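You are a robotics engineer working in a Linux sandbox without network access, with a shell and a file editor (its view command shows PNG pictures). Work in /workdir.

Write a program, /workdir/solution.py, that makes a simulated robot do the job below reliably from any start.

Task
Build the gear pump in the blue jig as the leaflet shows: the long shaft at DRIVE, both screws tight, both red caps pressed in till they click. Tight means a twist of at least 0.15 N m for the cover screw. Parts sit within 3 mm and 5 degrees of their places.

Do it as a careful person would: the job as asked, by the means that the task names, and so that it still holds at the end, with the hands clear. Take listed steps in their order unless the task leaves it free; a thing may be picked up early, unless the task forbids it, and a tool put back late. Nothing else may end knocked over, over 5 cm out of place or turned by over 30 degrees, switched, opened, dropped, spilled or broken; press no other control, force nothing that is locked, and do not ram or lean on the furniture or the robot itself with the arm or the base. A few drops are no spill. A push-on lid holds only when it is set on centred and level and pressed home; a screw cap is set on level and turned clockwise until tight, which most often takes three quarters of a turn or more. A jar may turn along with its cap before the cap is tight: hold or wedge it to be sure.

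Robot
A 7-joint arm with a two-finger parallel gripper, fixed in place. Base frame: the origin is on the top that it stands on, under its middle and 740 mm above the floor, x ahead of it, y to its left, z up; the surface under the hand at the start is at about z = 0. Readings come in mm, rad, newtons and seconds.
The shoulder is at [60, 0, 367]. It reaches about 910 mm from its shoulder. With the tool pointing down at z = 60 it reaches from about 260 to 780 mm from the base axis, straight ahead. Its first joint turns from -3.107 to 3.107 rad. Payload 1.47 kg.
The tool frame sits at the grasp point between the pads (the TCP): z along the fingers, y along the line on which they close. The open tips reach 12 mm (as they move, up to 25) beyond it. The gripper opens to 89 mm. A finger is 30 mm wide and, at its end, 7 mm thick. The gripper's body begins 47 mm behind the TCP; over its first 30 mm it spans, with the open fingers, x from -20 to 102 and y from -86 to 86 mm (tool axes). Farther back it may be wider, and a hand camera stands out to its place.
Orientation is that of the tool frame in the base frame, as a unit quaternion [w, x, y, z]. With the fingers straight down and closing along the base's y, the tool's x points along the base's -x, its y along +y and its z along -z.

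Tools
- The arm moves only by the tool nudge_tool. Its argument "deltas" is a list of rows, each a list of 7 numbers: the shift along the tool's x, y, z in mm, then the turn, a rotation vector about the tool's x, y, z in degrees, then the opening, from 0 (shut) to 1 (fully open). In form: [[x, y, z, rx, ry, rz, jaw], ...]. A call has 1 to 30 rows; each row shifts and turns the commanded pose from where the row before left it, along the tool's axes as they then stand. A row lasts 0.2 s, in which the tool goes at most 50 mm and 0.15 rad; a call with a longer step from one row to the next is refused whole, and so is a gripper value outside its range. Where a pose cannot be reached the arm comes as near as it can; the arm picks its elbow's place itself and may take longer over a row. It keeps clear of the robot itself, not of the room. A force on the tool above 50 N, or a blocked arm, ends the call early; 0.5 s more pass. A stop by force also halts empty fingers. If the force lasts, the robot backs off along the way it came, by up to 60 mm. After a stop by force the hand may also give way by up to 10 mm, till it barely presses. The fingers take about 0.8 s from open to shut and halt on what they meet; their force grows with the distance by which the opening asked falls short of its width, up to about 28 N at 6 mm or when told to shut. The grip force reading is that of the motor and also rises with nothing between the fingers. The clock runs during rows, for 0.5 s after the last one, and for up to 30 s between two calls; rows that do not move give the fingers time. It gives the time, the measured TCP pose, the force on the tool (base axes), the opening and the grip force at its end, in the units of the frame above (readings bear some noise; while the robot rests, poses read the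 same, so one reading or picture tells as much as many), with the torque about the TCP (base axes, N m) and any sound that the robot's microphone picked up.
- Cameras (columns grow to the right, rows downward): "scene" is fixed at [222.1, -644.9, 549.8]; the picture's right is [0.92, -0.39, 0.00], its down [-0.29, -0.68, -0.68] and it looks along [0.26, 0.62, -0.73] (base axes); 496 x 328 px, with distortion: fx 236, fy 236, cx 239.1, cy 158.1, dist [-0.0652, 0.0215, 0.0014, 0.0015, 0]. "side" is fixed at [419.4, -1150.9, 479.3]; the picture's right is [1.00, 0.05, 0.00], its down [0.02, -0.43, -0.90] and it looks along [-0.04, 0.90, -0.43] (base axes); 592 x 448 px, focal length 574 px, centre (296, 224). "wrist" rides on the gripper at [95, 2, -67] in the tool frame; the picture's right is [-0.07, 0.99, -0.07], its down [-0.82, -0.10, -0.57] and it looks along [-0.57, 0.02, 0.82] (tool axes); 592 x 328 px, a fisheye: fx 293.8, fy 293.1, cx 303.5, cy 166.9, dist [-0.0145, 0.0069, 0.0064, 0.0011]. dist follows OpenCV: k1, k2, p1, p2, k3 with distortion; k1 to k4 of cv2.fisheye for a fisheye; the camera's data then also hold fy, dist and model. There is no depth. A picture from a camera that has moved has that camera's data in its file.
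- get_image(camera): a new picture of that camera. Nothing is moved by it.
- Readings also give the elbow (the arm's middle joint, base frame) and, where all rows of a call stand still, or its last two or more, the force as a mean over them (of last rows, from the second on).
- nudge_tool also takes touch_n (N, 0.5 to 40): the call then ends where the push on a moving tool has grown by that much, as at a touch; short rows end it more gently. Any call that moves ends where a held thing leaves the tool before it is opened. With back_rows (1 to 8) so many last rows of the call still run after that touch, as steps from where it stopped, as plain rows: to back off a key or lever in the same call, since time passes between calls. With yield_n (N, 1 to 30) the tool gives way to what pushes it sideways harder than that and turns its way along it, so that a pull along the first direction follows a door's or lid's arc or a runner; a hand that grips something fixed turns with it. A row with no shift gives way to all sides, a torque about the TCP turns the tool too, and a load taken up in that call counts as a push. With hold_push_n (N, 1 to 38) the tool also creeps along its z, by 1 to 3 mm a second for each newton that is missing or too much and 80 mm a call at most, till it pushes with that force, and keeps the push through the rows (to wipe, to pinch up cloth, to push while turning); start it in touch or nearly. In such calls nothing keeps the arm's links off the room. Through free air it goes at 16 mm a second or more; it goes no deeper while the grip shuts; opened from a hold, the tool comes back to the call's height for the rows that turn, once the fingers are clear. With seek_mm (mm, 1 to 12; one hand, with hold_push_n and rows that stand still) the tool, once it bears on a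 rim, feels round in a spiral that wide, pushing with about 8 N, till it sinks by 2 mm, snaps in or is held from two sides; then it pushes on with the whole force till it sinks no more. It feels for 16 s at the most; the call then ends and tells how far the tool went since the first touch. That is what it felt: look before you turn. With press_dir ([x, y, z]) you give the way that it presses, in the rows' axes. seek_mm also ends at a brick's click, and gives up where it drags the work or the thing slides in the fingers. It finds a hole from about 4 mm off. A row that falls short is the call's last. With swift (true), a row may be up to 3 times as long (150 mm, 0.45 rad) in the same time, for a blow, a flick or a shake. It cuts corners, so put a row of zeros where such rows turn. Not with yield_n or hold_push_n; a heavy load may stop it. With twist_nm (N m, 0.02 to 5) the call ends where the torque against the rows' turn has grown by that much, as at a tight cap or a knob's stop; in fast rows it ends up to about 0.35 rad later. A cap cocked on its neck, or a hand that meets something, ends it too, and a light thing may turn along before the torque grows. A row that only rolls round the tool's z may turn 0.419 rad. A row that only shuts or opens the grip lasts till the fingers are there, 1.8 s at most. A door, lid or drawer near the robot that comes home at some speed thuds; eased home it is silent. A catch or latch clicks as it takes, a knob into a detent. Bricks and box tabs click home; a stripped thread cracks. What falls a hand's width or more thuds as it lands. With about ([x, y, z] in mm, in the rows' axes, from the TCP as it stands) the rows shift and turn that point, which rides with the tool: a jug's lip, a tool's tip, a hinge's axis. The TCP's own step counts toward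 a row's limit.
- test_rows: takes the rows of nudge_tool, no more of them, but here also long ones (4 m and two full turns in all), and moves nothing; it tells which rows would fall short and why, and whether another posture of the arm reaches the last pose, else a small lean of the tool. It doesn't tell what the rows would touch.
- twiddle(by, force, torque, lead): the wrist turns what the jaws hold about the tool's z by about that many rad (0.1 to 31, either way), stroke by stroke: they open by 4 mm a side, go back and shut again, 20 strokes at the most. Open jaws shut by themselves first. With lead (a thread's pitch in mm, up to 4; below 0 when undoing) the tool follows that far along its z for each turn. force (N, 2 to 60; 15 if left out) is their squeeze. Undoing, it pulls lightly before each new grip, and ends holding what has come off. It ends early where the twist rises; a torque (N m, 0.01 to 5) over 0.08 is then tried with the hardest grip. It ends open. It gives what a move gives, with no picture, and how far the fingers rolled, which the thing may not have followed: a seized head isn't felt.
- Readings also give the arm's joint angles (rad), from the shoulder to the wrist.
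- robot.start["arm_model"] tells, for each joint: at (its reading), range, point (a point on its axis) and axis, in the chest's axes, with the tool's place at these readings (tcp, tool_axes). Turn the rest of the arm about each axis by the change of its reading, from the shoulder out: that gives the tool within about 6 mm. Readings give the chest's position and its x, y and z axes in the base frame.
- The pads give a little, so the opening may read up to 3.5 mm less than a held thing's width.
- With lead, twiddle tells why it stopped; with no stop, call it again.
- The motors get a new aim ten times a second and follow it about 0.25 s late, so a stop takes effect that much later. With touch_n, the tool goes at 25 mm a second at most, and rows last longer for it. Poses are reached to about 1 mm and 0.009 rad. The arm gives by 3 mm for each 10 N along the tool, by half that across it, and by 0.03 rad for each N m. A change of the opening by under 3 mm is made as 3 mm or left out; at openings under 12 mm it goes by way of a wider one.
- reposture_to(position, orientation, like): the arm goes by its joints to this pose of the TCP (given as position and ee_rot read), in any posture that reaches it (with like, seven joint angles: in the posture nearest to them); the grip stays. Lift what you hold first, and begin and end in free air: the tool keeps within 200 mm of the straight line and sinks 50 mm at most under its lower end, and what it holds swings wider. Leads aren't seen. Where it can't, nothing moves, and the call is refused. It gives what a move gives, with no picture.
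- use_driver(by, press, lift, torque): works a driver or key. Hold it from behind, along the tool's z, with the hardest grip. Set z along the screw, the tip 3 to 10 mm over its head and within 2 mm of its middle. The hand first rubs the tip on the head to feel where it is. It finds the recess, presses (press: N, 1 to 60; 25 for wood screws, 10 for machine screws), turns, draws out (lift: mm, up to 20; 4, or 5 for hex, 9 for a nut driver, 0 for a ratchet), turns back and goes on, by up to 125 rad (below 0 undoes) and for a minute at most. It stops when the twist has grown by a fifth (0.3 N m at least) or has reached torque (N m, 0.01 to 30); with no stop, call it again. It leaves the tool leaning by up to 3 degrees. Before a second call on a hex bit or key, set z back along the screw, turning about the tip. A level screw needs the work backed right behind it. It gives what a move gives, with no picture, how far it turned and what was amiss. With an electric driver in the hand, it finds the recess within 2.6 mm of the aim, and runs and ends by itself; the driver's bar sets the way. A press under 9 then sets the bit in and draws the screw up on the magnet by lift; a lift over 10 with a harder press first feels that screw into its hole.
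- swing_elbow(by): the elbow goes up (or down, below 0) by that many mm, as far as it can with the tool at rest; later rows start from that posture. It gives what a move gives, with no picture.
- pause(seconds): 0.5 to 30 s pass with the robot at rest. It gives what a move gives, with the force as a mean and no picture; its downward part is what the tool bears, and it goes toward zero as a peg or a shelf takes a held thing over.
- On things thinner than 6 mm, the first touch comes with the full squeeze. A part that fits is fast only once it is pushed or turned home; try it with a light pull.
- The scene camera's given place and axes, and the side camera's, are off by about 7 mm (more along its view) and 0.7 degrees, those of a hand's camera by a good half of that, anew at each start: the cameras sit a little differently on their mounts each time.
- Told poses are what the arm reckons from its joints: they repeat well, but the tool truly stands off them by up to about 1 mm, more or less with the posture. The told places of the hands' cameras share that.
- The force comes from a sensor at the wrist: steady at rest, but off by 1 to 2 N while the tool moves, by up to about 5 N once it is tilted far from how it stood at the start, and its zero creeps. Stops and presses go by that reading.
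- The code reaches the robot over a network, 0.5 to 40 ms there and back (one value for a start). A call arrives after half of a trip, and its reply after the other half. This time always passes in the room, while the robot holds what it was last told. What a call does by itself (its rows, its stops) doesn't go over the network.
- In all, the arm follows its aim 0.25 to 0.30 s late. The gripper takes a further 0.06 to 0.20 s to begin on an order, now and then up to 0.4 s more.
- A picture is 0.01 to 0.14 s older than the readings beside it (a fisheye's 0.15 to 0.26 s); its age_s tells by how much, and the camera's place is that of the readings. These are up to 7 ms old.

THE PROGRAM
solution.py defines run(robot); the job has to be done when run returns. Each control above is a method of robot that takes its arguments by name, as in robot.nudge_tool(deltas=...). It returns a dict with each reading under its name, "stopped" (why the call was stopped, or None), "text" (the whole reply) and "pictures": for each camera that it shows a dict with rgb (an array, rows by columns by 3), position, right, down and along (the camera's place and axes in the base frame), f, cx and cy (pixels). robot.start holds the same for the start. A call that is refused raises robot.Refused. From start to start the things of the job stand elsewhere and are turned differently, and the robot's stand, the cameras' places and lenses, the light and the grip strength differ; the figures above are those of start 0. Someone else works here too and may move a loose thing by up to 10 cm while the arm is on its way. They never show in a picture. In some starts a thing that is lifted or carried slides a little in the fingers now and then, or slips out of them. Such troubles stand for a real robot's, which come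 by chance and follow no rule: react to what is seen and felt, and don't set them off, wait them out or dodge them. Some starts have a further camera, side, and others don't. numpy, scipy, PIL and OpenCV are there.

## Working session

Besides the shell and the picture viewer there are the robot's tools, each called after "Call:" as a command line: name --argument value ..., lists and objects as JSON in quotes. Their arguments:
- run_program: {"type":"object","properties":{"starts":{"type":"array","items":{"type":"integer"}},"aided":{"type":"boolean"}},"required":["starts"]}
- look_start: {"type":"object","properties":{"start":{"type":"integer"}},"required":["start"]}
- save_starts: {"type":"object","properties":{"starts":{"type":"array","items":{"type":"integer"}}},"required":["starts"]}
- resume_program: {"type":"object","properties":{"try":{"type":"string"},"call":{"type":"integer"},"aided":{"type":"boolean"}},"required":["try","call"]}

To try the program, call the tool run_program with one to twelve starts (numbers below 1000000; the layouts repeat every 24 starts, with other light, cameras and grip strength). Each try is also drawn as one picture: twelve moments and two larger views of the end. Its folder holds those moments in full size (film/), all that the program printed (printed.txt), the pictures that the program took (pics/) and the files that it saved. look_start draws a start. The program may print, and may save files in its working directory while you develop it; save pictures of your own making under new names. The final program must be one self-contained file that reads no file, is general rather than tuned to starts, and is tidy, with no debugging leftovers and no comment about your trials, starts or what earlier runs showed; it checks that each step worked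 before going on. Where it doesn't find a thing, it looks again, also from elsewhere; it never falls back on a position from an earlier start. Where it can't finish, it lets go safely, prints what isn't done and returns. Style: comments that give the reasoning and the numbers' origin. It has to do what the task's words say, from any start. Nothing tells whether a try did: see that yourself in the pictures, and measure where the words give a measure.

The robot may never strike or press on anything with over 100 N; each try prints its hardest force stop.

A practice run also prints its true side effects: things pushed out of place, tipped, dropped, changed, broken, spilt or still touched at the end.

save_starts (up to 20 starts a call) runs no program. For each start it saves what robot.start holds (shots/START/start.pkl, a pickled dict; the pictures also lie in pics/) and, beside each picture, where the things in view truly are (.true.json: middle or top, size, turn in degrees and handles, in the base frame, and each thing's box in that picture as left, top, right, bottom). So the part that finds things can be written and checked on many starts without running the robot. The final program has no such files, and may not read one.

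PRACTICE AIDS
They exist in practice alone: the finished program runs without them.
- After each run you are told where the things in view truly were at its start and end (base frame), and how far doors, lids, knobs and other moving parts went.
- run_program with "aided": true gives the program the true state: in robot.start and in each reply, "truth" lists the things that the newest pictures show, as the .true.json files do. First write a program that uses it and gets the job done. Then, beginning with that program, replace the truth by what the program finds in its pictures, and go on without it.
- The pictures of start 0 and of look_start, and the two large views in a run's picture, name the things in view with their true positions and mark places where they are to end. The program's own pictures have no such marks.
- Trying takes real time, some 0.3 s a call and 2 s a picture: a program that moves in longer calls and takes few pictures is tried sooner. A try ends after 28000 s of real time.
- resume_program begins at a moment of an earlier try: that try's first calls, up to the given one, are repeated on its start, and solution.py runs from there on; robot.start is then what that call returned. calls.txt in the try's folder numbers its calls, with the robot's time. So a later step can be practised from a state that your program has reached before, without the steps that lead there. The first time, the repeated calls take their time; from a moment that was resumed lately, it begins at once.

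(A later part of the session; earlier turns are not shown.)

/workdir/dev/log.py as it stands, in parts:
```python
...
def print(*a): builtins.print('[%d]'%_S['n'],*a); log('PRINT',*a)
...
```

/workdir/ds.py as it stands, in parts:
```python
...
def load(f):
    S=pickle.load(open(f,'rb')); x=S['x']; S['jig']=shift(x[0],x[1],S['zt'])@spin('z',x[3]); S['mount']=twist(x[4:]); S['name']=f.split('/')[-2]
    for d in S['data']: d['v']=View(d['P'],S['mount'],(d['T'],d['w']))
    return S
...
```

Call:
run_program --starts '[0,1,2,4,5,6,7,8,10,11,12,13]' --aided true

```text
start 0: the program ran to its end; ended at 904 s after 710 calls; force stops 0; side effects: none; picture: runs/030_start0/film.png
truly, at the start (base frame, mm): pump end plate middle [342.0, -153.0, 9.0], turned 149.0 degrees; pump housing middle [196.0, -393.0, 9.0], turned -89.0 degrees; drive gear middle [283.0, -495.0, 34.0], turned 156.0 degrees; idler gear middle [419.0, -570.0, 27.0], turned -46.0 degrees; pump cover middle [159.0, -193.0, 9.0], turned -30.0 degrees; bearing bush middle [317.0, -226.0, 7.0], turned 28.0 degrees; pump dowel middle [435.0, -456.0, 25.0], turned -46.0 degrees; bearing bush middle [330.0, -565.0, 7.0], turned -9.0 degrees; pump dowel middle [466.0, -488.0, 25.0], turned -46.0 degrees; cover screw middle [445.0, -400.0, 5.0], turned -140.0 degrees; cover screw middle [480.0, -621.0, 5.0], turned 113.0 degrees; port cap middle [425.0, -273.0, 8.0], turned 129.0 degrees; port cap middle [525.0, -420.0, 18.0], turned -46.0 degrees; leaflet middle [598.0, -152.0, 132.0], turned -40.0 degrees; yellow hex key middle [608.0, -500.0, 62.0], turned -46.0 degrees
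truly, at the end (base frame, mm): pump end plate middle [340.0, -327.0, 19.0], turned 134.0 degrees; pump housing middle [339.0, -327.0, 37.0], turned -46.0 degrees; drive gear middle [331.0, -318.0, 50.0], turned -153.0 degrees; idler gear middle [348.0, -336.0, 37.0], turned 115.0 degrees; pump cover middle [339.0, -327.0, 55.0], turned -46.0 degrees; bearing bush middle [331.0, -318.0, 21.0], turned 52.0 degrees; pump dowel middle [305.0, -314.0, 35.0], turned -57.0 degrees; bearing bush middle [348.0, -336.0, 21.0], turned 4.0 degrees; pump dowel middle [374.0, -340.0, 35.0], turned -47.0 degrees; cover screw middle [351.0, -362.0, 51.0], turned -110.0 degrees; cover screw middle [246.0, -417.0, 5.0], turned -174.0 degrees; port cap middle [425.0, -273.0, 8.0], turned 129.0 degrees; port cap middle [525.0, -420.0, 18.0], turned -46.0 degrees; yellow hex key middle [608.0, -500.0, 62.0], turned -46.0 degrees
[300] housing: it does not seem to be where it was
[534] screw: no clear way was found for the arm
[557] screw: no clear way was found for the arm
[582] screw: no clear way was found for the arm
[605] screw: no clear way was found for the arm
[630] screw: no clear way was found for the arm
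[653] screw: no clear way was found for the arm
[676] screw: no clear way was found for the arm
[701] screw: no clear way was found for the arm
[701] Stopped: screw: no success in 8 attempts. Not done: screw, screw, cap, cap.

start 1: the program ran to its end; ended at 2027 s after 1351 calls; force stops 0; side effects: none; picture: runs/030_start1/film.png
truly, at the start (base frame, mm): pump end plate middle [433.0, -114.0, 1.0], turned 156.0 degrees; pump housing middle [525.0, 79.0, 1.0], turned -176.0 degrees; drive gear middle [541.0, -123.0, 26.0], turned -73.0 degrees; idler gear middle [756.0, -62.0, 7.0], turned -44.0 degrees; pump cover middle [367.0, 58.0, 1.0], turned 82.0 degrees; bearing bush middle [343.0, -97.0, -1.0], turned 104.0 degrees; pump dowel middle [628.0, -18.0, 17.0], turned 0.0 degrees; bearing bush middle [344.0, -51.0, -1.0], turned 93.0 degrees; pump dowel middle [672.0, -18.0, 17.0], turned 0.0 degrees; cover screw middle [721.0, 118.0, -3.0], turned -98.0 degrees; cover screw middle [827.0, -106.0, -3.0], turned 22.0 degrees; port cap middle [609.0, 31.0, 0.0], turned -22.0 degrees; port cap middle [650.0, 25.0, 0.0], turned -131.0 degrees; leaflet middle [583.0, 289.0, 125.0], turned 3.0 degrees; yellow hex key middle [779.0, 76.0, 54.0], turned 0.0 degrees
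truly, at the end (base frame, mm): pump end plate middle [464.0, 12.0, 17.0], turned 159.0 degrees; pump housing middle [466.0, 11.0, 35.0], turned 159.0 degrees; drive gear middle [456.0, 15.0, 49.0], turned -38.0 degrees; idler gear middle [478.0, 7.0, 33.0], turned 13.0 degrees; pump cover middle [468.0, 10.0, 53.0], turned -20.0 degrees; bearing bush middle [476.0, 7.0, 18.0], turned 110.0 degrees; pump dowel middle [430.0, 8.0, 37.0], turned -20.0 degrees; bearing bush middle [452.0, 16.0, 21.0], turned 80.0 degrees; pump dowel middle [502.0, 15.0, 29.0], turned -7.0 degrees; cover screw middle [492.0, -16.0, 40.0], turned 49.0 degrees; cover screw middle [442.0, 37.0, 48.0], turned 170.0 degrees; port cap middle [609.0, 31.0, 0.0], turned -22.0 degrees; port cap middle [650.0, 25.0, 0.0], turned -131.0 degrees; yellow hex key middle [780.0, 77.0, 54.0], turned 0.0 degrees; leaflet middle [583.0, 289.0, 125.0], turned 3.0 degrees
[536] screw: it does not seem to be where it was
[804] tightening the screws: the key does not find the screw's socket
[986] tightening the screws: the key does not find the screw's socket
[1084] tightening the screws: a screw's head is not down on the cover
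[1140] tightening the screws: a screw's head is not down on the cover
[1270] tightening the screws: the key does not find the screw's socket
[1322] tightening the screws: it hangs 46.3 mm above its seat
[1322] Stopped: tightening the screws: no success in 6 attempts. Not done: screw, cap, cap.

start 2: the program ran to its end; ended at 1677 s after 1109 calls; force stops 0; side effects: none; picture: runs/030_start2/film.png
truly, at the start (base frame, mm): pump end plate middle [179.0, -274.0, 1.0], turned -44.0 degrees; pump housing middle [222.0, -380.0, 1.0], turned -122.0 degrees; drive gear middle [323.0, -632.0, 3.0], turned -35.0 degrees; idler gear middle [383.0, -471.0, 13.0], turned -42.0 degrees; pump cover middle [276.0, -118.0, 1.0], turned 50.0 degrees; bearing bush middle [367.0, -228.0, -1.0], turned 25.0 degrees; pump dowel middle [422.0, -450.0, 17.0], turned -43.0 degrees; bearing bush middle [147.0, -132.0, -1.0], turned 16.0 degrees; pump dowel middle [455.0, -480.0, 17.0], turned -43.0 degrees; cover screw middle [487.0, -509.0, 20.0], turned -43.0 degrees; cover screw middle [520.0, -539.0, 20.0], turned -43.0 degrees; port cap middle [495.0, -297.0, 0.0], turned -121.0 degrees; port cap middle [523.0, -468.0, 0.0], turned -59.0 degrees
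truly, at the end (base frame, mm): pump end plate middle [319.0, -327.0, 11.0], turned -43.0 degrees; pump housing middle [318.0, -327.0, 29.0], turned -43.0 degrees; drive gear middle [309.0, -319.0, 42.0], turned -53.0 degrees; idler gear middle [327.0, -336.0, 29.0], turned 130.0 degrees; pump cover middle [318.0, -327.0, 47.0], turned -43.0 degrees; bearing bush middle [327.0, -336.0, 13.0], turned 4.0 degrees; pump dowel middle [283.0, -317.0, 27.0], turned -46.0 degrees; bearing bush middle [309.0, -319.0, 13.0], turned 7.0 degrees; pump dowel middle [353.0, -338.0, 27.0], turned -41.0 degrees; cover screw middle [332.0, -361.0, 38.0], turned -95.0 degrees; cover screw middle [305.0, -293.0, 38.0], turned -79.0 degrees; port cap middle [306.0, -340.0, 56.0], turned -121.0 degrees; port cap middle [330.0, -315.0, 56.0], turned -13.0 degrees; leaflet middle [556.0, -122.0, 125.0], turned -44.0 degrees; yellow hex key middle [598.0, -482.0, 54.0], turned -42.0 degrees
[125] bush: it does not seem to be where it was
[716] tightening the screws: the key does not find the screw's socket
[1107] The pump is built.

start 4: the program ran to its end; ended at 2140 s after 1583 calls; force stops 0; side effects: none; picture: runs/030_start4/film.png
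truly, at the start (base frame, mm): pump end plate middle [214.0, -288.0, 2.0], turned 146.0 degrees; pump housing middle [397.0, -269.0, 2.0], turned 124.0 degrees; drive gear middle [398.0, -421.0, 6.0], turned 133.0 degrees; idler gear middle [431.0, -536.0, 14.0], turned 67.0 degrees; pump cover middle [231.0, -446.0, 2.0], turned -7.0 degrees; bearing bush middle [233.0, -153.0, 0.0], turned 87.0 degrees; pump dowel middle [441.0, -469.0, 18.0], turned -49.0 degrees; bearing bush middle [339.0, -414.0, 0.0], turned 33.0 degrees; pump dowel middle [470.0, -502.0, 18.0], turned -49.0 degrees; cover screw middle [542.0, -520.0, -2.0], turned 8.0 degrees; cover screw middle [549.0, -650.0, -2.0], turned -176.0 degrees; port cap middle [501.0, -264.0, 1.0], turned 65.0 degrees; port cap middle [586.0, -422.0, 1.0], turned -61.0 degrees; yellow hex key middle [612.0, -519.0, 55.0], turned -49.0 degrees
truly, at the end (base frame, mm): pump end plate middle [351.0, -336.0, 12.0], turned 131.0 degrees; pump housing middle [350.0, -336.0, 30.0], turned 131.0 degrees; drive gear middle [342.0, -327.0, 43.0], turned 107.0 degrees; idler gear middle [196.0, -340.0, 14.0], turned 8.0 degrees; pump cover middle [231.0, -446.0, 2.0], turned -7.0 degrees; bearing bush middle [359.0, -345.0, 14.0], turned -22.0 degrees; pump dowel middle [317.0, -322.0, 28.0], turned -48.0 degrees; bearing bush middle [342.0, -327.0, 14.0], turned 113.0 degrees; pump dowel middle [384.0, -350.0, 28.0], turned -49.0 degrees; cover screw middle [542.0, -520.0, -2.0], turned 8.0 degrees; cover screw middle [549.0, -650.0, -2.0], turned -176.0 degrees; port cap middle [501.0, -264.0, 1.0], turned 65.0 degrees; port cap middle [586.0, -422.0, 1.0], turned -61.0 degrees
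  return _methods._mean(a, axis=axis, dtype=dtype,
  ret = um.true_divide(
[535] idler gear: it was moved again and again without coming to lie well
[687] idler gear: it was moved again and again without coming to lie well
[841] idler gear: it was moved again and again without coming to lie well
[991] idler gear: it was moved again and again without coming to lie well
[1140] idler gear: it was moved again and again without coming to lie well
[1288] idler gear: it was moved again and again without coming to lie well
[1433] idler gear: it was moved again and again without coming to lie well
[1581] idler gear: it was moved again and again without coming to lie well
[1581] Stopped: idler gear: no success in 8 attempts. Not done: idler gear, cover, screw, screw, cap, cap.

start 5: the program ran to its end; ended at 2067 s after 1498 calls; force stops 0; side effects: none; picture: runs/030_start5/film.png
truly, at the start (base frame, mm): pump end plate middle [348.0, -131.0, 4.0], turned -112.0 degrees; pump housing middle [137.0, -200.0, 4.0], turned 35.0 degrees; drive gear middle [260.0, -497.0, 29.0], turned 168.0 degrees; idler gear middle [301.0, -539.0, 16.0], turned 49.0 degrees; pump cover middle [202.0, -374.0, 4.0], turned -146.0 degrees; bearing bush middle [345.0, -262.0, 2.0], turned 178.0 degrees; pump dowel middle [378.0, -406.0, 20.0], turned -46.0 degrees; bearing bush middle [262.0, -96.0, 2.0], turned -85.0 degrees; pump dowel middle [409.0, -438.0, 20.0], turned -46.0 degrees; cover screw middle [411.0, -539.0, 0.0], turned -33.0 degrees; cover screw middle [349.0, -597.0, 0.0], turned -125.0 degrees; port cap middle [455.0, -316.0, 3.0], turned 58.0 degrees; port cap middle [410.0, -375.0, 3.0], turned -70.0 degrees
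truly, at the end (base frame, mm): pump end plate middle [282.0, -277.0, 14.0], turned -46.0 degrees; pump housing middle [282.0, -277.0, 32.0], turned 134.0 degrees; drive gear middle [274.0, -267.0, 45.0], turned -143.0 degrees; idler gear middle [446.0, -231.0, 16.0], turned 47.0 degrees; pump cover middle [202.0, -374.0, 4.0], turned -146.0 degrees; bearing bush middle [274.0, -268.0, 16.0], turned 79.0 degrees; pump dowel middle [248.0, -264.0, 30.0], turned -45.0 degrees; bearing bush middle [291.0, -286.0, 16.0], turned -105.0 degrees; pump dowel middle [317.0, -289.0, 30.0], turned -36.0 degrees; cover screw middle [411.0, -539.0, 0.0], turned -33.0 degrees; cover screw middle [349.0, -597.0, 0.0], turned -125.0 degrees; port cap middle [455.0, -316.0, 3.0], turned 58.0 degrees; port cap middle [410.0, -375.0, 3.0], turned -70.0 degrees; yellow hex key middle [552.0, -449.0, 57.0], turned -46.0 degrees; leaflet middle [452.0, 14.0, 128.0], turned -46.0 degrees
[126] bush: it does not seem to be where it was
[536] idler gear: it was moved again and again without coming to lie well
[674] idler gear: it was moved again and again without coming to lie well
[810] idler gear: it was moved again and again without coming to lie well
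[948] idler gear: it was moved again and again without coming to lie well
[1086] idler gear: it was moved again and again without coming to lie well
[1222] idler gear: it was moved again and again without coming to lie well
[1359] idler gear: it was moved again and again without coming to lie well
[1496] idler gear: it was moved again and again without coming to lie well
[1496] Stopped: idler gear: no success in 8 attempts. Not done: idler gear, cover, screw, screw, cap, cap.

start 6: the program ran to its end; ended at 1295 s after 876 calls; force stops 0; side effects: none; picture: runs/030_start6/film.png
truly, at the start (base frame, mm): pump end plate middle [206.0, -340.0, 1.0], turned 127.0 degrees; pump housing middle [159.0, -208.0, 1.0], turned -36.0 degrees; drive gear middle [361.0, -460.0, 26.0], turned -164.0 degrees; idler gear middle [393.0, -576.0, 6.0], turned 130.0 degrees; pump cover middle [317.0, -127.0, 1.0], turned 167.0 degrees; bearing bush middle [343.0, -412.0, -1.0], turned 46.0 degrees; pump dowel middle [453.0, -424.0, 17.0], turned -44.0 degrees; bearing bush middle [235.0, -245.0, -1.0], turned 49.0 degrees; pump dowel middle [485.0, -454.0, 17.0], turned -44.0 degrees; cover screw middle [517.0, -485.0, 20.0], turned -44.0 degrees; cover screw middle [506.0, -603.0, -3.0], turned 126.0 degrees; port cap middle [540.0, -270.0, 0.0], turned 62.0 degrees; port cap middle [591.0, -323.0, 0.0], turned 67.0 degrees; leaflet middle [510.0, -43.0, 125.0], turned -43.0 degrees; yellow hex key middle [628.0, -460.0, 54.0], turned -44.0 degrees
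truly, at the end (base frame, mm): pump end plate middle [353.0, -300.0, 11.0], turned 136.0 degrees; pump housing middle [353.0, -300.0, 29.0], turned -44.0 degrees; drive gear middle [344.0, -291.0, 42.0], turned -124.0 degrees; idler gear middle [362.0, -309.0, 29.0], turned 129.0 degrees; pump cover middle [353.0, -300.0, 47.0], turned -43.0 degrees; bearing bush middle [362.0, -309.0, 13.0], turned 47.0 degrees; pump dowel middle [318.0, -289.0, 27.0], turned -45.0 degrees; bearing bush middle [343.0, -291.0, 13.0], turned 49.0 degrees; pump dowel middle [388.0, -311.0, 27.0], turned -43.0 degrees; cover screw middle [365.0, -334.0, 38.0], turned -49.0 degrees; cover screw middle [340.0, -266.0, 43.0], turned 122.0 degrees; port cap middle [540.0, -270.0, 0.0], turned 62.0 degrees; port cap middle [591.0, -323.0, 0.0], turned 67.0 degrees; yellow hex key middle [628.0, -461.0, 54.0], turned -44.0 degrees; leaflet middle [510.0, -43.0, 125.0], turned -43.0 degrees
[662] tightening the screws: the key does not find the screw's socket
[802] tightening the screws: the key does not find the screw's socket
[871] tightening the screws: it hangs 17.5 mm above its seat
[871] tightening the screws: the arm cannot reach the pose
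[871] tightening the screws: the arm cannot reach the pose
[871] tightening the screws: the arm cannot reach the pose
[871] Stopped: tightening the screws: no success in 6 attempts. Not done: screw, screw, cap, cap.
[871] putting the part down: the arm cannot reach the pose
[871] putting the part down: the arm cannot reach the pose

start 7: the program ran to its end; ended at 909 s after 659 calls; force stops 0; side effects: none; picture: runs/030_start7/film.png
truly, at the start (base frame, mm): pump end plate middle [537.0, 114.0, 8.0], turned 124.0 degrees; pump housing middle [609.0, -126.0, 8.0], turned 158.0 degrees; drive gear middle [708.0, -207.0, 32.0], turned -144.0 degrees; idler gear middle [867.0, -117.0, 19.0], turned -109.0 degrees; pump cover middle [356.0, -16.0, 7.0], turned 4.0 degrees; bearing bush middle [513.0, -137.0, 6.0], turned 104.0 degrees; pump dowel middle [712.0, -21.0, 24.0], turned 2.0 degrees; bearing bush middle [641.0, 12.0, 6.0], turned -163.0 degrees; pump dowel middle [756.0, -19.0, 24.0], turned 2.0 degrees; cover screw middle [790.0, 32.0, 4.0], turned -40.0 degrees; cover screw middle [859.0, 29.0, 4.0], turned -76.0 degrees; port cap middle [659.0, -41.0, 7.0], turned 98.0 degrees; port cap middle [745.0, 70.0, 17.0], turned 2.0 degrees; leaflet middle [529.0, 329.0, 131.0], turned -2.0 degrees
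truly, at the end (base frame, mm): pump end plate middle [552.0, -6.0, 18.0], turned -178.0 degrees; pump housing middle [552.0, -6.0, 36.0], turned -178.0 degrees; drive gear middle [540.0, -7.0, 49.0], turned -98.0 degrees; idler gear middle [565.0, -6.0, 35.0], turned 154.0 degrees; pump cover middle [552.0, -6.0, 53.0], turned 2.0 degrees; bearing bush middle [540.0, -7.0, 20.0], turned 122.0 degrees; pump dowel middle [520.0, -23.0, 34.0], turned -23.0 degrees; bearing bush middle [565.0, -6.0, 20.0], turned -166.0 degrees; pump dowel middle [585.0, 11.0, 34.0], turned 1.0 degrees; cover screw middle [586.0, -21.0, 50.0], turned -112.0 degrees; cover screw middle [859.0, 29.0, 4.0], turned -76.0 degrees; port cap middle [659.0, -41.0, 7.0], turned 98.0 degrees; port cap middle [745.0, 70.0, 17.0], turned 2.0 degrees; yellow hex key middle [860.0, 79.0, 61.0], turned 2.0 degrees; leaflet middle [529.0, 329.0, 131.0], turned -2.0 degrees
[406] idler gear: the fingers met something on their way down
[447] idler gear: it does not seem to be where it was
[595] screw: the fingers can neither take the part nor shove it
[605] screw: the fingers can neither take the part nor shove it
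[613] screw: the fingers can neither take the part nor shove it
[621] screw: the fingers can neither take the part nor shove it
[631] screw: the fingers can neither take the part nor shove it
[639] screw: the fingers can neither take the part nor shove it
[649] screw: the fingers can neither take the part nor shove it
[657] screw: the fingers can neither take the part nor shove it
[657] Stopped: screw: no success in 8 attempts. Not done: screw, screw, cap, cap.

start 8: the program ran to its end; ended at 2141 s after 1587 calls; force stops 0; side effects: none; picture: runs/030_start8/film.png
truly, at the start (base frame, mm): pump end plate middle [222.0, -197.0, -1.0], turned -44.0 degrees; pump housing middle [276.0, -376.0, -1.0], turned 88.0 degrees; drive gear middle [303.0, -505.0, 24.0], turned 34.0 degrees; idler gear middle [439.0, -597.0, 11.0], turned 116.0 degrees; pump cover middle [311.0, -122.0, -1.0], turned -60.0 degrees; bearing bush middle [105.0, -250.0, -3.0], turned 117.0 degrees; pump dowel middle [436.0, -401.0, 15.0], turned -47.0 degrees; bearing bush middle [328.0, 29.0, -3.0], turned -42.0 degrees; pump dowel middle [466.0, -434.0, 15.0], turned -47.0 degrees; cover screw middle [352.0, -578.0, -5.0], turned -154.0 degrees; cover screw middle [506.0, -597.0, -5.0], turned 131.0 degrees; port cap middle [458.0, -319.0, -2.0], turned 118.0 degrees; port cap middle [506.0, -381.0, -2.0], turned 118.0 degrees; leaflet middle [622.0, -125.0, 123.0], turned -65.0 degrees
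truly, at the end (base frame, mm): pump end plate middle [343.0, -270.0, 9.0], turned -48.0 degrees; pump housing middle [342.0, -270.0, 27.0], turned 132.0 degrees; drive gear middle [334.0, -261.0, 40.0], turned 82.0 degrees; idler gear middle [247.0, -359.0, 11.0], turned 167.0 degrees; pump cover middle [311.0, -122.0, -1.0], turned -60.0 degrees; bearing bush middle [334.0, -261.0, 11.0], turned 152.0 degrees; pump dowel middle [309.0, -257.0, 25.0], turned -48.0 degrees; bearing bush middle [351.0, -280.0, 12.0], turned -90.0 degrees; pump dowel middle [377.0, -284.0, 25.0], turned -36.0 degrees; cover screw middle [352.0, -578.0, -5.0], turned -154.0 degrees; cover screw middle [506.0, -597.0, -5.0], turned 131.0 degrees; port cap middle [458.0, -319.0, -2.0], turned 118.0 degrees; port cap middle [506.0, -381.0, -2.0], turned 118.0 degrees; yellow hex key middle [608.0, -448.0, 52.0], turned -47.0 degrees
[532] idler gear: it hangs 12.7 mm above its seat
[690] idler gear: it was moved again and again without coming to lie well
[839] idler gear: it was moved again and again without coming to lie well
[991] idler gear: it was moved again and again without coming to lie well
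[1139] idler gear: it was moved again and again without coming to lie well
[1288] idler gear: it was moved again and again without coming to lie well
[1438] idler gear: it was moved again and again without coming to lie well
[1585] idler gear: it was moved again and again without coming to lie well
[1585] Stopped: idler gear: no success in 8 attempts. Not done: idler gear, cover, screw, screw, cap, cap.

start 10: the program ran to its end; ended at 1665 s after 1159 calls; force stops 0; side effects: none; picture: runs/030_start10/film.png
truly, at the start (base frame, mm): pump end plate middle [220.0, -191.0, 2.0], turned -30.0 degrees; pump housing middle [224.0, -392.0, 2.0], turned -124.0 degrees; drive gear middle [360.0, -495.0, 33.0], turned -50.0 degrees; idler gear middle [322.0, -553.0, 14.0], turned 137.0 degrees; pump cover middle [446.0, -230.0, 2.0], turned -47.0 degrees; bearing bush middle [365.0, -235.0, 0.0], turned -51.0 degrees; pump dowel middle [422.0, -428.0, 18.0], turned -50.0 degrees; bearing bush middle [271.0, -524.0, 0.0], turned 32.0 degrees; pump dowel middle [450.0, -462.0, 18.0], turned -50.0 degrees; cover screw middle [457.0, -617.0, -2.0], turned -129.0 degrees; cover screw middle [577.0, -595.0, -2.0], turned -164.0 degrees; port cap middle [544.0, -299.0, 1.0], turned 164.0 degrees; port cap middle [569.0, -345.0, 1.0], turned 87.0 degrees; leaflet middle [607.0, -120.0, 125.0], turned -45.0 degrees; yellow hex key middle [592.0, -482.0, 55.0], turned -50.0 degrees
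truly, at the end (base frame, mm): pump end plate middle [334.0, -294.0, 12.0], turned -50.0 degrees; pump housing middle [334.0, -294.0, 30.0], turned -50.0 degrees; drive gear middle [326.0, -284.0, 43.0], turned -19.0 degrees; idler gear middle [342.0, -303.0, 30.0], turned -61.0 degrees; pump cover middle [334.0, -293.0, 48.0], turned -50.0 degrees; bearing bush middle [342.0, -304.0, 14.0], turned -114.0 degrees; pump dowel middle [301.0, -279.0, 28.0], turned -49.0 degrees; bearing bush middle [326.0, -284.0, 14.0], turned 57.0 degrees; pump dowel middle [368.0, -309.0, 28.0], turned -43.0 degrees; cover screw middle [343.0, -330.0, 39.0], turned 163.0 degrees; cover screw middle [325.0, -259.0, 43.0], turned -1.0 degrees; port cap middle [544.0, -299.0, 1.0], turned 164.0 degrees; port cap middle [569.0, -345.0, 1.0], turned 87.0 degrees; yellow hex key middle [489.0, -358.0, 18.0], turned 143.0 degrees; leaflet middle [607.0, -120.0, 125.0], turned -45.0 degrees
[120] bush: it does not seem to be where it was
[224] bush: it hangs 5.1 mm above its seat
[226] bush: the part slipped out of the fingers
[816] tightening the screws: the key does not find the screw's socket
[958] tightening the screws: the key does not find the screw's socket
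[1102] tightening the screws: the key does not find the screw's socket
[1154] tightening the screws: it hangs 44.9 mm above its seat
[1154] tightening the screws: the arm cannot reach the pose
[1154] tightening the screws: the arm cannot reach the pose
[1154] Stopped: tightening the screws: no success in 6 attempts. Not done: screw, cap, cap.
[1154] putting the part down: the arm cannot reach the pose
[1154] putting the part down: the arm cannot reach the pose

start 11: the program ran to its end; ended at 103 s after 89 calls; force stops 0; side effects: none; picture: runs/030_start11/film.png
truly, at the start (base frame, mm): pump end plate middle [341.0, -204.0, 3.0], turned -54.0 degrees; pump housing middle [111.0, -291.0, 3.0], turned -44.0 degrees; drive gear middle [230.0, -509.0, 28.0], turned -115.0 degrees; idler gear middle [413.0, -647.0, 15.0], turned 71.0 degrees; pump cover middle [166.0, -377.0, 3.0], turned -117.0 degrees; bearing bush middle [299.0, -444.0, 1.0], turned -14.0 degrees; pump dowel middle [416.0, -462.0, 19.0], turned -44.0 degrees; bearing bush middle [192.0, -457.0, 1.0], turned 102.0 degrees; pump dowel middle [447.0, -492.0, 19.0], turned -44.0 degrees; cover screw middle [417.0, -527.0, -1.0], turned 119.0 degrees; cover screw middle [552.0, -623.0, -1.0], turned -82.0 degrees; port cap middle [445.0, -269.0, 2.0], turned 3.0 degrees; port cap middle [448.0, -326.0, 2.0], turned 71.0 degrees; leaflet middle [533.0, -117.0, 127.0], turned -42.0 degrees; yellow hex key middle [590.0, -498.0, 56.0], turned -44.0 degrees
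truly, at the end (base frame, mm): pump end plate middle [341.0, -204.0, 3.0], turned -54.0 degrees; pump housing middle [111.0, -291.0, 3.0], turned -44.0 degrees; drive gear middle [230.0, -509.0, 28.0], turned -115.0 degrees; idler gear middle [413.0, -647.0, 15.0], turned 71.0 degrees; pump cover middle [166.0, -377.0, 3.0], turned -117.0 degrees; bearing bush middle [299.0, -444.0, 1.0], turned -14.0 degrees; pump dowel middle [416.0, -462.0, 19.0], turned -44.0 degrees; bearing bush middle [192.0, -457.0, 1.0], turned 102.0 degrees; pump dowel middle [447.0, -492.0, 19.0], turned -44.0 degrees; cover screw middle [417.0, -527.0, -1.0], turned 119.0 degrees; cover screw middle [552.0, -623.0, -1.0], turned -82.0 degrees; port cap middle [445.0, -269.0, 2.0], turned 3.0 degrees; port cap middle [448.0, -326.0, 2.0], turned 71.0 degrees; leaflet middle [533.0, -117.0, 127.0], turned -42.0 degrees; yellow hex key middle [590.0, -498.0, 56.0], turned -44.0 degrees
[29] finding the jig: the pictures of the jig do not agree
[58] finding the jig: the pictures of the jig do not agree
[87] finding the jig: the pictures of the jig do not agree
[87] Stopped: finding the jig: no success in 3 attempts. Not done: end plate, bush, bush, dowel, dowel, housing, drive gear, idler gear, cover, screw, screw, cap, cap.

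start 12: the program ran to its end; ended at 2089 s after 1544 calls; force stops 0; side effects: none; picture: runs/030_start12/film.png
truly, at the start (base frame, mm): pump end plate middle [191.0, -329.0, -1.0], turned 13.0 degrees; pump housing middle [378.0, -149.0, -1.0], turned 167.0 degrees; drive gear middle [342.0, -473.0, 24.0], turned 142.0 degrees; idler gear middle [460.0, -531.0, 17.0], turned -46.0 degrees; pump cover middle [154.0, -158.0, -1.0], turned 141.0 degrees; bearing bush middle [292.0, -436.0, -3.0], turned 20.0 degrees; pump dowel middle [475.0, -418.0, 15.0], turned -46.0 degrees; bearing bush middle [470.0, -233.0, -3.0], turned -54.0 degrees; pump dowel middle [506.0, -449.0, 15.0], turned -46.0 degrees; cover screw middle [584.0, -444.0, -5.0], turned -2.0 degrees; cover screw middle [646.0, -526.0, -5.0], turned -144.0 degrees; port cap middle [517.0, -245.0, -2.0], turned 146.0 degrees; port cap middle [565.0, -381.0, 8.0], turned -46.0 degrees; leaflet middle [571.0, -71.0, 123.0], turned -50.0 degrees
truly, at the end (base frame, mm): pump end plate middle [379.0, -289.0, 9.0], turned -46.0 degrees; pump housing middle [378.0, -289.0, 27.0], turned 134.0 degrees; drive gear middle [370.0, -280.0, 40.0], turned 172.0 degrees; idler gear middle [405.0, -142.0, 11.0], turned -105.0 degrees; pump cover middle [154.0, -158.0, -1.0], turned 141.0 degrees; bearing bush middle [387.0, -298.0, 11.0], turned 43.0 degrees; pump dowel middle [344.0, -276.0, 25.0], turned -47.0 degrees; bearing bush middle [370.0, -280.0, 11.0], turned -74.0 degrees; pump dowel middle [413.0, -302.0, 25.0], turned -35.0 degrees; cover screw middle [584.0, -444.0, -5.0], turned -2.0 degrees; cover screw middle [646.0, -526.0, -5.0], turned -144.0 degrees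; port cap middle [517.0, -245.0, -2.0], turned 146.0 degrees; port cap middle [565.0, -381.0, 8.0], turned -46.0 degrees; leaflet middle [571.0, -71.0, 123.0], turned -50.0 degrees; yellow hex key middle [649.0, -460.0, 52.0], turned -46.0 degrees
[517] idler gear: it was moved again and again without coming to lie well
[659] idler gear: the part slipped out of the fingers
[813] idler gear: it was moved again and again without coming to lie well
[954] idler gear: it was moved again and again without coming to lie well
[1069] idler gear: the part slipped out of the fingers
[1245] idler gear: it was moved again and again without coming to lie well
[1390] idler gear: it was moved again and again without coming to lie well
[1542] idler gear: it was moved again and again without coming to lie well
[1542] Stopped: idler gear: no success in 8 attempts. Not done: idler gear, cover, screw, screw, cap, cap.

start 13: the program ran to its end; ended at 469 s after 350 calls; force stops 0; side effects: none; picture: runs/030_start13/film.png
truly, at the start (base frame, mm): pump end plate middle [342.0, 84.0, 3.0], turned 112.0 degrees; pump housing middle [205.0, -173.0, 3.0], turned 98.0 degrees; drive gear middle [382.0, -342.0, 7.0], turned 128.0 degrees; idler gear middle [324.0, -481.0, 10.0], turned -27.0 degrees; pump cover middle [255.0, -350.0, 3.0], turned 136.0 degrees; bearing bush middle [237.0, -264.0, 1.0], turned -159.0 degrees; pump dowel middle [430.0, -364.0, 19.0], turned -45.0 degrees; bearing bush middle [475.0, -354.0, 1.0], turned -106.0 degrees; pump dowel middle [461.0, -395.0, 19.0], turned -45.0 degrees; cover screw middle [462.0, -443.0, -1.0], turned -167.0 degrees; cover screw middle [545.0, -540.0, -1.0], turned 148.0 degrees; port cap middle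 [461.0, -211.0, 2.0], turned 17.0 degrees; port cap middle [508.0, -222.0, 2.0], turned -159.0 degrees; yellow hex key middle [604.0, -402.0, 56.0], turned -45.0 degrees; leaflet middle [636.0, -97.0, 126.0], turned -50.0 degrees
truly, at the end (base frame, mm): pump end plate middle [331.0, -238.0, 13.0], turned 135.0 degrees; pump housing middle [331.0, -238.0, 31.0], turned 135.0 degrees; drive gear middle [383.0, -341.0, 7.0], turned 128.0 degrees; idler gear middle [324.0, -481.0, 10.0], turned -27.0 degrees; pump cover middle [255.0, -350.0, 3.0], turned 136.0 degrees; bearing bush middle [322.0, -229.0, 15.0], turned -142.0 degrees; pump dowel middle [296.0, -226.0, 29.0], turned -46.0 degrees; bearing bush middle [339.0, -246.0, 15.0], turned 169.0 degrees; pump dowel middle [365.0, -250.0, 29.0], turned -36.0 degrees; cover screw middle [462.0, -443.0, -1.0], turned -167.0 degrees; cover screw middle [545.0, -540.0, -1.0], turned 148.0 degrees; port cap middle [461.0, -211.0, 2.0], turned 17.0 degrees; port cap middle [508.0, -222.0, 2.0], turned -159.0 degrees; yellow hex key middle [604.0, -402.0, 56.0], turned -45.0 degrees; leaflet middle [636.0, -97.0, 126.0], turned -50.0 degrees
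[345] drive gear: no clear way was found for the arm
[345] drive gear: no clear way was found for the arm
[345] drive gear: no clear way was found for the arm
[345] drive gear: no clear way was found for the arm
[345] drive gear: no clear way was found for the arm
[345] drive gear: no clear way was found for the arm
[345] drive gear: no clear way was found for the arm
[345] drive gear: no clear way was found for the arm
[345] Stopped: drive gear: no success in 8 attempts. Not done: drive gear, idler gear, cover, screw, screw, cap, cap.
[345] putting the part down: no clear way was found for the arm
[345] putting the part down: no clear way was found for the arm
```

```bash
cd /workdir; W=200 ./ev 030_start4 340 480; echo; W=200 ./ev 030_start5 370 450;  echo; W=200 ./ev 030_start12 330 440
```

```text
 341 460.6 TAMP housing -1.0
 344 463.1 PUMP True [-0.8 -0.4 -0.4 -0.6] slid [-0.8 -0.5] q 0.75
 352 471.8 RECOGNISE 2 views 3s drive gear [94.4 -21.1 2.7] T105 ev4.6
 352 471.8 MOVE drive gear 1s seat=(-12.5, 0, 6) pick h-111 l28 place h-59 l-77 w12.0 open19.0 short-0.0 [18.5 0. 19.6] [-13.3 -0.3 6.]
 366 494.8 GRIP drive gear tip moved [-5.2 0.5 2.2] rot [-7.2 -0.6 1.6] q 0.36
 366 494.8 PUMP False [0.6 -2.1 -0. -12.5] slid [0.6 -2.1] q 0.00
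 377 508.5 LOWERED drive gear calls 11 off [-0.9 0.6 0.9 0.4 0.5 0.1]
 384 520.2 TAMP drive gear -0.8
 388 523.5 PUMP True [-0.7 -1.2 -0. -0.3] slid [-0.7 -1.2] q 0.76
 397 532.5 RECOGNISE 2 views 2s idler gear [202.3 -71.6 10.8] T-0 ev7.9
 397 532.5 MOVE idler gear 1s seat=None pick h170 l-0 place h-160 l-0 w12.0 open22.0 short-0.0 [-0. 0. 16.9] [-40. 130. -10.]
 409 548.7 GRIP idler gear tip moved [0. 0. 0.] rot [0. -0. -0.] q 0.66
 421 563.9 RECOGNISE 2 views 2s idler gear [-40.4 129.8 10.8] T0 ev7.4
 421 563.9 MOVE idler gear 1s seat=None pick h-160 l0 place h155 l0 w12.0 open22.0 short-0.0 [-0. 0. 16.9] [-100. -120. -10.]
 433 580.7 GRIP idler gear tip moved [0. 0. 0.] rot [0. 0. -0.] q 0.58
 445 596.5 RECOGNISE 2 views 2s idler gear [-99.3 -119.5 10.8] T0 ev4.1
 445 596.5 MOVE idler gear 1s seat=None pick h162 l0 place h-168 l0 w12.0 open22.0 short-0.0 [-0. 0. 16.9] [-40. 130. -10.]
 457 613.4 GRIP idler gear tip moved [-1.3 -0.1 0.5] rot [-0.3 -1.5 16.7] q 0.69
 469 629.7 RECOGNISE 2 views 2s idler gear [-39.1 130. 10.8] T0 ev7.6
 469 629.7 MOVE idler gear 1s seat=None pick h-159 l0 place h156 l0 w12.0 open22.0 short-0.0 [-0. 0. 16.9] [-100. -120. -10.]

 382 532.6 GRIP drive gear tip moved [0. 0. 0.] rot [0. -0. -0.] q 0.62
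 382 532.6 PUMP True [-1.2 -0.3 -1.3 -0.1] slid [-0.6 0.2] q 0.72
 385 538.1 LOWERED drive gear calls 3 off [0.7 0.2 0.1 0.1 0.2 0.]
 393 549.7 TAMP drive gear 0.4
 397 555.0 PUMP True [-0.8 -0.4 -0.7 -0.1] slid [-0.8 -0.4] q 0.80
 405 566.2 RECOGNISE 2 views 3s idler gear [201.8 -167.6 10.8] T0 ev3.6
 405 566.2 MOVE idler gear 1s seat=None pick h158 l0 place h-172 l0 w12.0 open22.0 short-0.0 [-0. 0. 16.9] [-0. 130. -10.]
 417 583.0 GRIP idler gear tip moved [-2.1 0.4 2.] rot [0.3 -0.7 -17.3] q 0.65
 429 600.6 RECOGNISE 2 views 2s idler gear [1.5 129.6 10.8] T-0 ev7.2
 429 600.6 MOVE idler gear 1s seat=None pick h-162 l-0 place h-162 l-0 w12.0 open22.0 short-0.0 [-0. 0. 16.9] [90. 150. -10.]
 440 616.5 GRIP idler gear tip moved [0. 0. 0.] rot [0. 0. -0.] q 0.65

 333 425.5 TAMP housing 0.2
 336 428.1 PUMP True [-0.8 -0.1 -1. 0.] slid [-0.8 -0.1] q 0.79
 344 436.5 RECOGNISE 2 views 3s drive gear [107.9 -153.6 23.8] T-0 ev6.7
 344 436.5 MOVE drive gear 0s seat=(-12.5, 0, 6) pick h170 l-0 place h-160 l0 w12.0 open22.0 short-0.0 [-0. 0. -9.1] [-13.3 -0.1 6.]
 355 453.4 GRIP drive gear tip moved [0. 0. 0.] rot [-0. 0. 0.] q 0.41
 355 453.4 PUMP True [-1. -0. -1.5 0.] slid [-0.3 0.3] q 0.77
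 358 459.0 LOWERED drive gear calls 3 off [0.1 0.6 0. 0.1 0.2 0.2]
 366 470.4 TAMP drive gear 0.1
 369 472.9 PUMP True [-0.9 -0.4 -0.9 -0.] slid [-0.8 -0.3] q 0.77
 377 481.0 RECOGNISE 2 views 1s idler gear [231.3 -107.8 16.8] T-0 ev7.0
 377 481.0 MOVE idler gear 1s seat=None pick h171 l-0 place h171 l-0 w12.0 open22.0 short-0.0 [-0. 0. 16.9] [0. -130. -10.]
 388 495.8 GRIP idler gear tip moved [0. 0. 0.] rot [0. -0. 0.] q 0.62
 400 510.5 RECOGNISE 2 views 2s idler gear [-0.1 -130.1 10.8] T-0 ev6.9
 400 510.5 MOVE idler gear 1s seat=None pick h171 l-0 place h-159 l-0 w12.0 open22.0 short-0.0 [-0. -0. 16.9] [-90. 120. -10.]
 412 529.2 GRIP idler gear tip moved [0. 0. 0.] rot [0. -0. 0.] q 0.67
 424 545.0 RECOGNISE 2 views 2s idler gear [-90.2 120.1 10.8] T-0 ev4.4
 424 545.0 MOVE idler gear 1s seat=None pick h-158 l-0 place h172 l-0 w12.0 open22.0 short-0.0 [-0. 0. 16.9] [0. -130. -10.]
 437 564.5 GRIP idler gear tip moved [-1.7 -0.6 1.9] rot [-0.3 -1.7 19.1] q 0.61
```

```bash
cd /workdir && for r in 0 1 2 6 7 10 8; do echo == $r; W=200 ./ev 030_start$r 0 560| grep -E "MOVE idler|LOWERED idler|TAMP idler|MOVE drive|LOWERED drive|GRIP idler|GRIP drive"; done
```

```text
== 0
 354 450.1 MOVE drive gear 0s seat=(-12.5, 0, 6) pick h158 l0 place h-151 l0 w12.0 open22.0 short-0.0 [-0. 0. -9.1] [-13.3 -0.3 6.]
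 366 468.5 GRIP drive gear tip moved [0. 0. 0.] rot [0. -0. -0.] q 0.52
 369 473.9 LOWERED drive gear calls 3 off [1.1 -0. 0.1 0.2 -0.1 0.1]
 388 494.8 MOVE idler gear 1s seat=(12.5, 0, 6) pick h171 l-0 place h-28 l0 w12.0 open22.0 short-0.0 [10. -0. 16.9] [11.5 -0.2 6.]
 398 509.7 GRIP idler gear tip moved [0. 0. 0.] rot [0. 0. 0.] q 0.55
 408 522.7 LOWERED idler gear calls 10 off [1.5 0.3 0.3 -0.3 0.5 0.]
 415 536.5 TAMP idler gear -0.5
== 1
 374 481.6 MOVE drive gear 1s seat=(-12.5, 0, 6) pick h161 l0 place h-144 l0 w12.0 open22.0 short-0.0 [-0. 0. -9.1] [-12.3 -0.9 6.]
 388 500.9 GRIP drive gear tip moved [0. 0. 0.] rot [-0. -0. 0.] q 0.44
 393 508.2 LOWERED drive gear calls 5 off [-0.1 -0.2 0. -0. -0. 0.1]
 412 529.8 MOVE idler gear 1s seat=None pick h46 l20 place h-117 l-70 w30.0 open35.0 short-0.0 [15.5 -0. 10.6] [0. -120. -10.]
 426 554.7 GRIP idler gear tip moved [0. 0. 0.] rot [-0. -0. 0.] q 0.54
 439 573.3 MOVE idler gear 1s seat=(12.5, 0, 6) pick h162 l0 place h-27 l0 w12.0 open22.0 short-0.0 [10. -0. 16.9] [12.8 -0.6 6.]
 453 593.2 GRIP idler gear tip moved [-1.4 0.5 3.5] rot [-0. -1.1 3.4] q 0.65
 456 599.6 LOWERED idler gear calls 3 off [-0.5 0.1 0.5 -0. 0.4 -0.]
 465 613.3 TAMP idler gear 0.3
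== 2
 390 518.6 MOVE drive gear 2s seat=None pick h-118 l-3 place h-13 l-3 w30.0 open40.0 short-0.0 [-43.4 -0. 31.3] [-29.9 -123. 23.4]
 403 541.9 GRIP drive gear tip moved [0. 0. 0.] rot [0. -0. -0.] q 0.32
 415 557.3 MOVE drive gear 0s seat=(-12.5, 0, 6) pick h167 l11 place h152 l-91 w12.0 open22.0 short-0.0 [9. 0. 21.] [-13.2 -1.3 6.]
 432 585.9 GRIP drive gear tip moved [0. 0. 0.] rot [0. -0. 0.] q 0.41
 437 593.3 LOWERED drive gear calls 5 off [-0.2 0.1 0. -0. -0.2 -0.1]
 457 618.5 MOVE idler gear 1s seat=(12.5, 0, 6) pick h163 l-0 place h-24 l0 w12.0 open22.0 short-0.0 [10. 0. 16.9] [11.7 -1.1 6.]
 468 635.5 GRIP idler gear tip moved [0. 0. 0.] rot [-0. 0. -0.] q 0.58
 472 642.9 LOWERED idler gear calls 4 off [0.1 0. -0. -0.2 -0. -0.2]
 479 657.3 TAMP idler gear -0.4
== 6
 310 413.7 MOVE drive gear 0s seat=(-12.5, 0, 6) pick h168 l0 place h-152 l0 w12.0 open22.0 short-0.0 [-0. -0. -9.1] [-12.3 -0.4 6.]
 323 432.8 GRIP drive gear tip moved [0. 0. 0.] rot [-0. -0. -0.] q 0.59
 327 439.2 LOWERED drive gear calls 4 off [-0.4 -0.2 -0.1 0. -0.1 0.2]
 345 460.6 MOVE idler gear 2s seat=None pick h84 l27 place h-178 l-63 w30.0 open40.0 short-0.0 [20.5 -0. 7.3] [0. -130. -10.]
 358 484.6 GRIP idler gear tip moved [0. 0. 0.] rot [-0. -0. 0.] q 0.59
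 371 501.7 MOVE idler gear 1s seat=(12.5, 0, 6) pick h146 l0 place h-26 l0 w12.0 open22.0 short-0.0 [10. 0. 16.9] [12.5 -0.2 6.]
 385 522.9 GRIP idler gear tip moved [0. 0. 0.] rot [-0. 0. -0.] q 0.61
 390 531.5 LOWERED idler gear calls 5 off [-0.5 0.9 -0.4 -0.2 -0. -0.1]
 397 546.0 TAMP idler gear -0.3
== 7
 338 425.7 MOVE drive gear 0s seat=(-12.5, 0, 6) pick h160 l-0 place h-154 l0 w12.0 open22.0 short-0.0 [-0. 0. -9.1] [-11.9 -0.1 6.]
 352 445.0 GRIP drive gear tip moved [0. 0. 0.] rot [-0. 0. 0.] q 0.53
 362 457.0 LOWERED drive gear calls 10 off [-0.9 -0.6 -0.2 0.2 -0.1 0.2]
 400 515.2 MOVE idler gear 2s seat=None pick h157 l-28 place h112 l-28 w41.6 open51.6 short-0.0 [-3. -20.8 14.8] [-29.3 112.1 4.6]
 415 534.2 MOVE idler gear 1s seat=None pick h157 l-28 place h112 l-28 w41.6 open51.6 short-0.0 [-0.8 -20.8 15.5] [-29.2 112.1 4.5]
 429 555.2 GRIP idler gear tip moved [0. 0. 0.] rot [0. -0. -0.] q 0.37
 441 569.0 MOVE idler gear 1s seat=None pick h-157 l27 place h159 l-63 w30.0 open40.0 short-0.0 [20.5 0. 7.3] [-20. -120. -10.]
 455 587.1 MOVE idler gear 1s seat=None pick h-156 l28 place h159 l-63 w30.0 open40.0 short-0.0 [20.5 0. 7.3] [-20. -120. -10.]
 470 611.2 GRIP idler gear tip moved [0. 0. 0.] rot [-0. -0. 0.] q 0.43
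 483 627.7 MOVE idler gear 1s seat=(12.5, 0, 6) pick h160 l0 place h-27 l0 w12.0 open22.0 short-0.0 [10. -0. 16.9] [12.1 -0.1 6.]
 497 647.7 GRIP idler gear tip moved [-1.2 0.4 0.4] rot [0.4 -2.6 -16.5] q 0.66
 503 657.5 LOWERED idler gear calls 6 off [1.3 -0.2 0.3 0.1 0.6 0.1]
 510 670.2 TAMP idler gear -0.1
== 10
 459 598.6 MOVE drive gear 0s seat=(-12.5, 0, 6) pick h171 l-0 place h-155 l0 w12.0 open22.0 short-0.0 [-0. 0. -9.1] [-13.2 -1. 6.]
 470 613.3 GRIP drive gear tip moved [0. 0. 0.] rot [-0. 0. 0.] q 0.52
 473 618.9 LOWERED drive gear calls 3 off [0.5 -0.2 0.5 0. -0.1 0.]
 491 639.9 MOVE idler gear 1s seat=(12.5, 0, 6) pick h172 l-0 place h-24 l0 w12.0 open22.0 short-0.0 [10. -0. 16.9] [12. -0.8 6.]
 504 658.4 GRIP idler gear tip moved [0. 0. 0.] rot [0. -0. 0.] q 0.53
 514 671.7 LOWERED idler gear calls 10 off [0.8 -0.9 -0.2 -0.1 0.5 0.2]
 521 683.2 TAMP idler gear 0.2
== 8
 343 454.6 MOVE drive gear 1s seat=(-12.5, 0, 6) pick h162 l0 place h-149 l0 w12.0 open22.0 short-0.0 [-0. -0. -9.1] [-13.2 0.2 6.]
 357 474.2 GRIP drive gear tip moved [0. 0. 0.] rot [0. 0. 0.] q 0.64
 362 481.6 LOWERED drive gear calls 5 off [0.1 -0.1 0.2 0.2 -0. 0.3]
 385 507.7 MOVE idler gear 1s seat=(12.5, 0, 6) pick h163 l-0 place h-23 l0 w12.0 open22.0 short-0.0 [10. 0. 16.9] [11.7 -0.1 6.]
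 396 524.8 GRIP idler gear tip moved [0. 0. 0.] rot [-0. 0. -0.] q 0.30
 537 699.8 GRIP idler gear tip moved [6.5 -0.2 -3.2] rot [0.7 11. 7.2] q 0.74
 549 715.6 MOVE idler gear 1s seat=None pick h163 l0 place h-152 l0 w12.0 open22.0 short-0.0 [-0. 0. 16.9] [0. 130. -10.]
```

```bash
cd /workdir && cat rl.py t6.py; ls runs/030_start4; python3 - <<'E'
import pickle
s=pickle.load(open('runs/030_start4/start.pkl','rb')); print(s['arm_model']['range'])
E
```

```text
from ds import *
import sys,time
KINDS={k.name:k for k in NAMES.values()}
def pics(run):
    f=open(glob.glob('/workdir/runs/%s/pics.pkl'%run)[0],'rb'); out={}
    while True:
        try: d=pickle.load(f)
        except Exception: break
        out[d['n']]=d
    return out
def bench(d):
    b=d['bench']; B=Bench(b['jig'],b['leaflet']); B.racks,B.pump=b['racks'],b['pump']
    for p,(n,s,seat) in zip(B.parts,b['parts']):
        p.seat=seat
        if s:
            p.seen=Sighting.__new__(Sighting); p.seen.kind=p.kind; p.seen.pose,p.seen.spot,p.seen.tilt,p.seen.floor=s; p.where=p.seen.middle
    return B
def view(d,B=None):
    P=dict(d['P'],rgb=cv2.imdecode(d['P']['png'],1)); v=View(P,d['mount'],(d['T'],d['w']))
    return (B or bench(d)).prepare(v) if d['bench'] else v
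def job_at(run,d):
    class R: pass
    r=R(); r.start=pickle.load(open(glob.glob('/workdir/runs/%s/start.pkl'%run)[0],'rb')); job=Job(r)
    job.eye.bench=bench(d); job.eye.mount=d['mount']; job.arm.pose=d['T']; job.arm.posture=d['q']; job.arm.width=d['w']; return job
def overlay(d,k=1):
    v=view(d); im=cv2.resize(gam(v.picture['rgb']),None,fx=k,fy=k,interpolation=cv2.INTER_CUBIC)
    if d['bench']:
        B=bench(d); L=[(p.kind,p.seen.pose if p.seen else B.pump@p.seat) for p in B.parts if p.seen or (p.seat is not None and (p is B.top_slab() or p.seat[2,3]+p.kind.length>=B.top_slab().seat[2,3]+17))]
        if d['held']: L.append((KINDS[d['held'][0]],d['T']@inverse(d['held'][1][1])))
        for kind,pose in L:
            e=kind.edges(point(inverse(pose),*v.eye)); px=v.project(place(pose,e[:,:3]))
            for p,s in zip((px+.5)*k-.5,v.shows(px)): cv2.circle(im,tuple(np.round(p*16).astype(int).tolist()),7,(0,255,255) if s else (255,0,255),-1,cv2.LINE_AA,4)
    cv2.putText(im,str(d['n']),(2,14),0,.5,(255,255,0),1); return im
if __name__=='__main__':
    D=pics(sys.argv[1]); ns=[int(n) for n in sys.argv[2:]]
    sheet([overlay(D[n],2 if len(ns)==1 else 1) for n in ns],min(2,len(ns)))
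from ds import *
import time,sys,os
class R: pass
def mk(k):
    f=SETS[k]; S=load(f); table=raised(S['jig'],-10)
    r=R(); r.start=dict(S['start'],pictures={'wrist':S['data'][0]['P']}); job=Job(r)
    c='/workdir/v/bench%d.pkl'%k
    if os.path.exists(c):
        L,ps=pickle.load(open(c,'rb')); B=job.eye.bench=Bench(S['jig'],L)
        for p,d in zip(B.parts,ps):
            if d: p.seen=Sighting.__new__(Sighting); p.seen.__dict__.update(d); p.seen.kind=p.kind
    else:
        B=job.eye.bench=Bench(S['jig'],find_leaflet([d['v'] for d in S['data'][:6]],table)[0])
        V=[B.prepare(d['v']) for d in S['data'] if d['tag']=='survey' or 'screw' in d['tag']]
        B.recognise(V,B.parts,table@shift(70,0,0),420,300)
        pickle.dump((B.leaflet,[p.seen and {a:b for a,b in p.seen.__dict__.items() if a!='kind'} for p in B.parts]),open(c,'wb'))
    if not B.key.seen:
        p=B.key; p.seen=Sighting.__new__(Sighting); p.seen.kind=KEY; p.seen.pose=B.racks@shift(310,75,-6)@spin('z',90); p.seen.tilt=0; p.seen.floor=B.racks[2,3]+40
    return S,job,B
if __name__=='__main__':
    S,job,B=mk(10); jy=heading_of(B.jig)
    for step in STEPS:
        part=[p for p in B.parts if p.kind is step.kind and p.seat is None][0]
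        part.seen=None
        if step.kind in(IDLER_GEAR,CAP,SCREW):
            P=Planner(job.arm,B.room()); w=2*step.kind.sections[-1,2]
            print(step.kind.name,step.seat)
            for h in range(-180,180,10):
                row=[]
                for x in (-10,-8,-4,0,4,8,10):
                    t=B.pump@shift(*step.seat)@shift(0,0,step.kind.length-8+step.proud)@facing(h)@shift(-x,0,-tip_reach(w))
                    row.append('%5.1f/%5.1f'%(P.finger_room(t,w,1.6),P.finger_room(t,w+RELEASE,1.6)))
                if h<0: print(h,*row)
        part.seat=shift(*step.seat)
calls.txt
film
film.png
log.txt
pics
pics.pkl
printed.txt
solution.py
start.pkl
[[-3.05433, 3.05433], [-2.02458, 2.05949], [-3.05433, 3.05433], [-0.05236, 3.15905], [-3.05433, 3.05433], [-1.65806, 3.10669], [-3.05433, 3.05433]]
```

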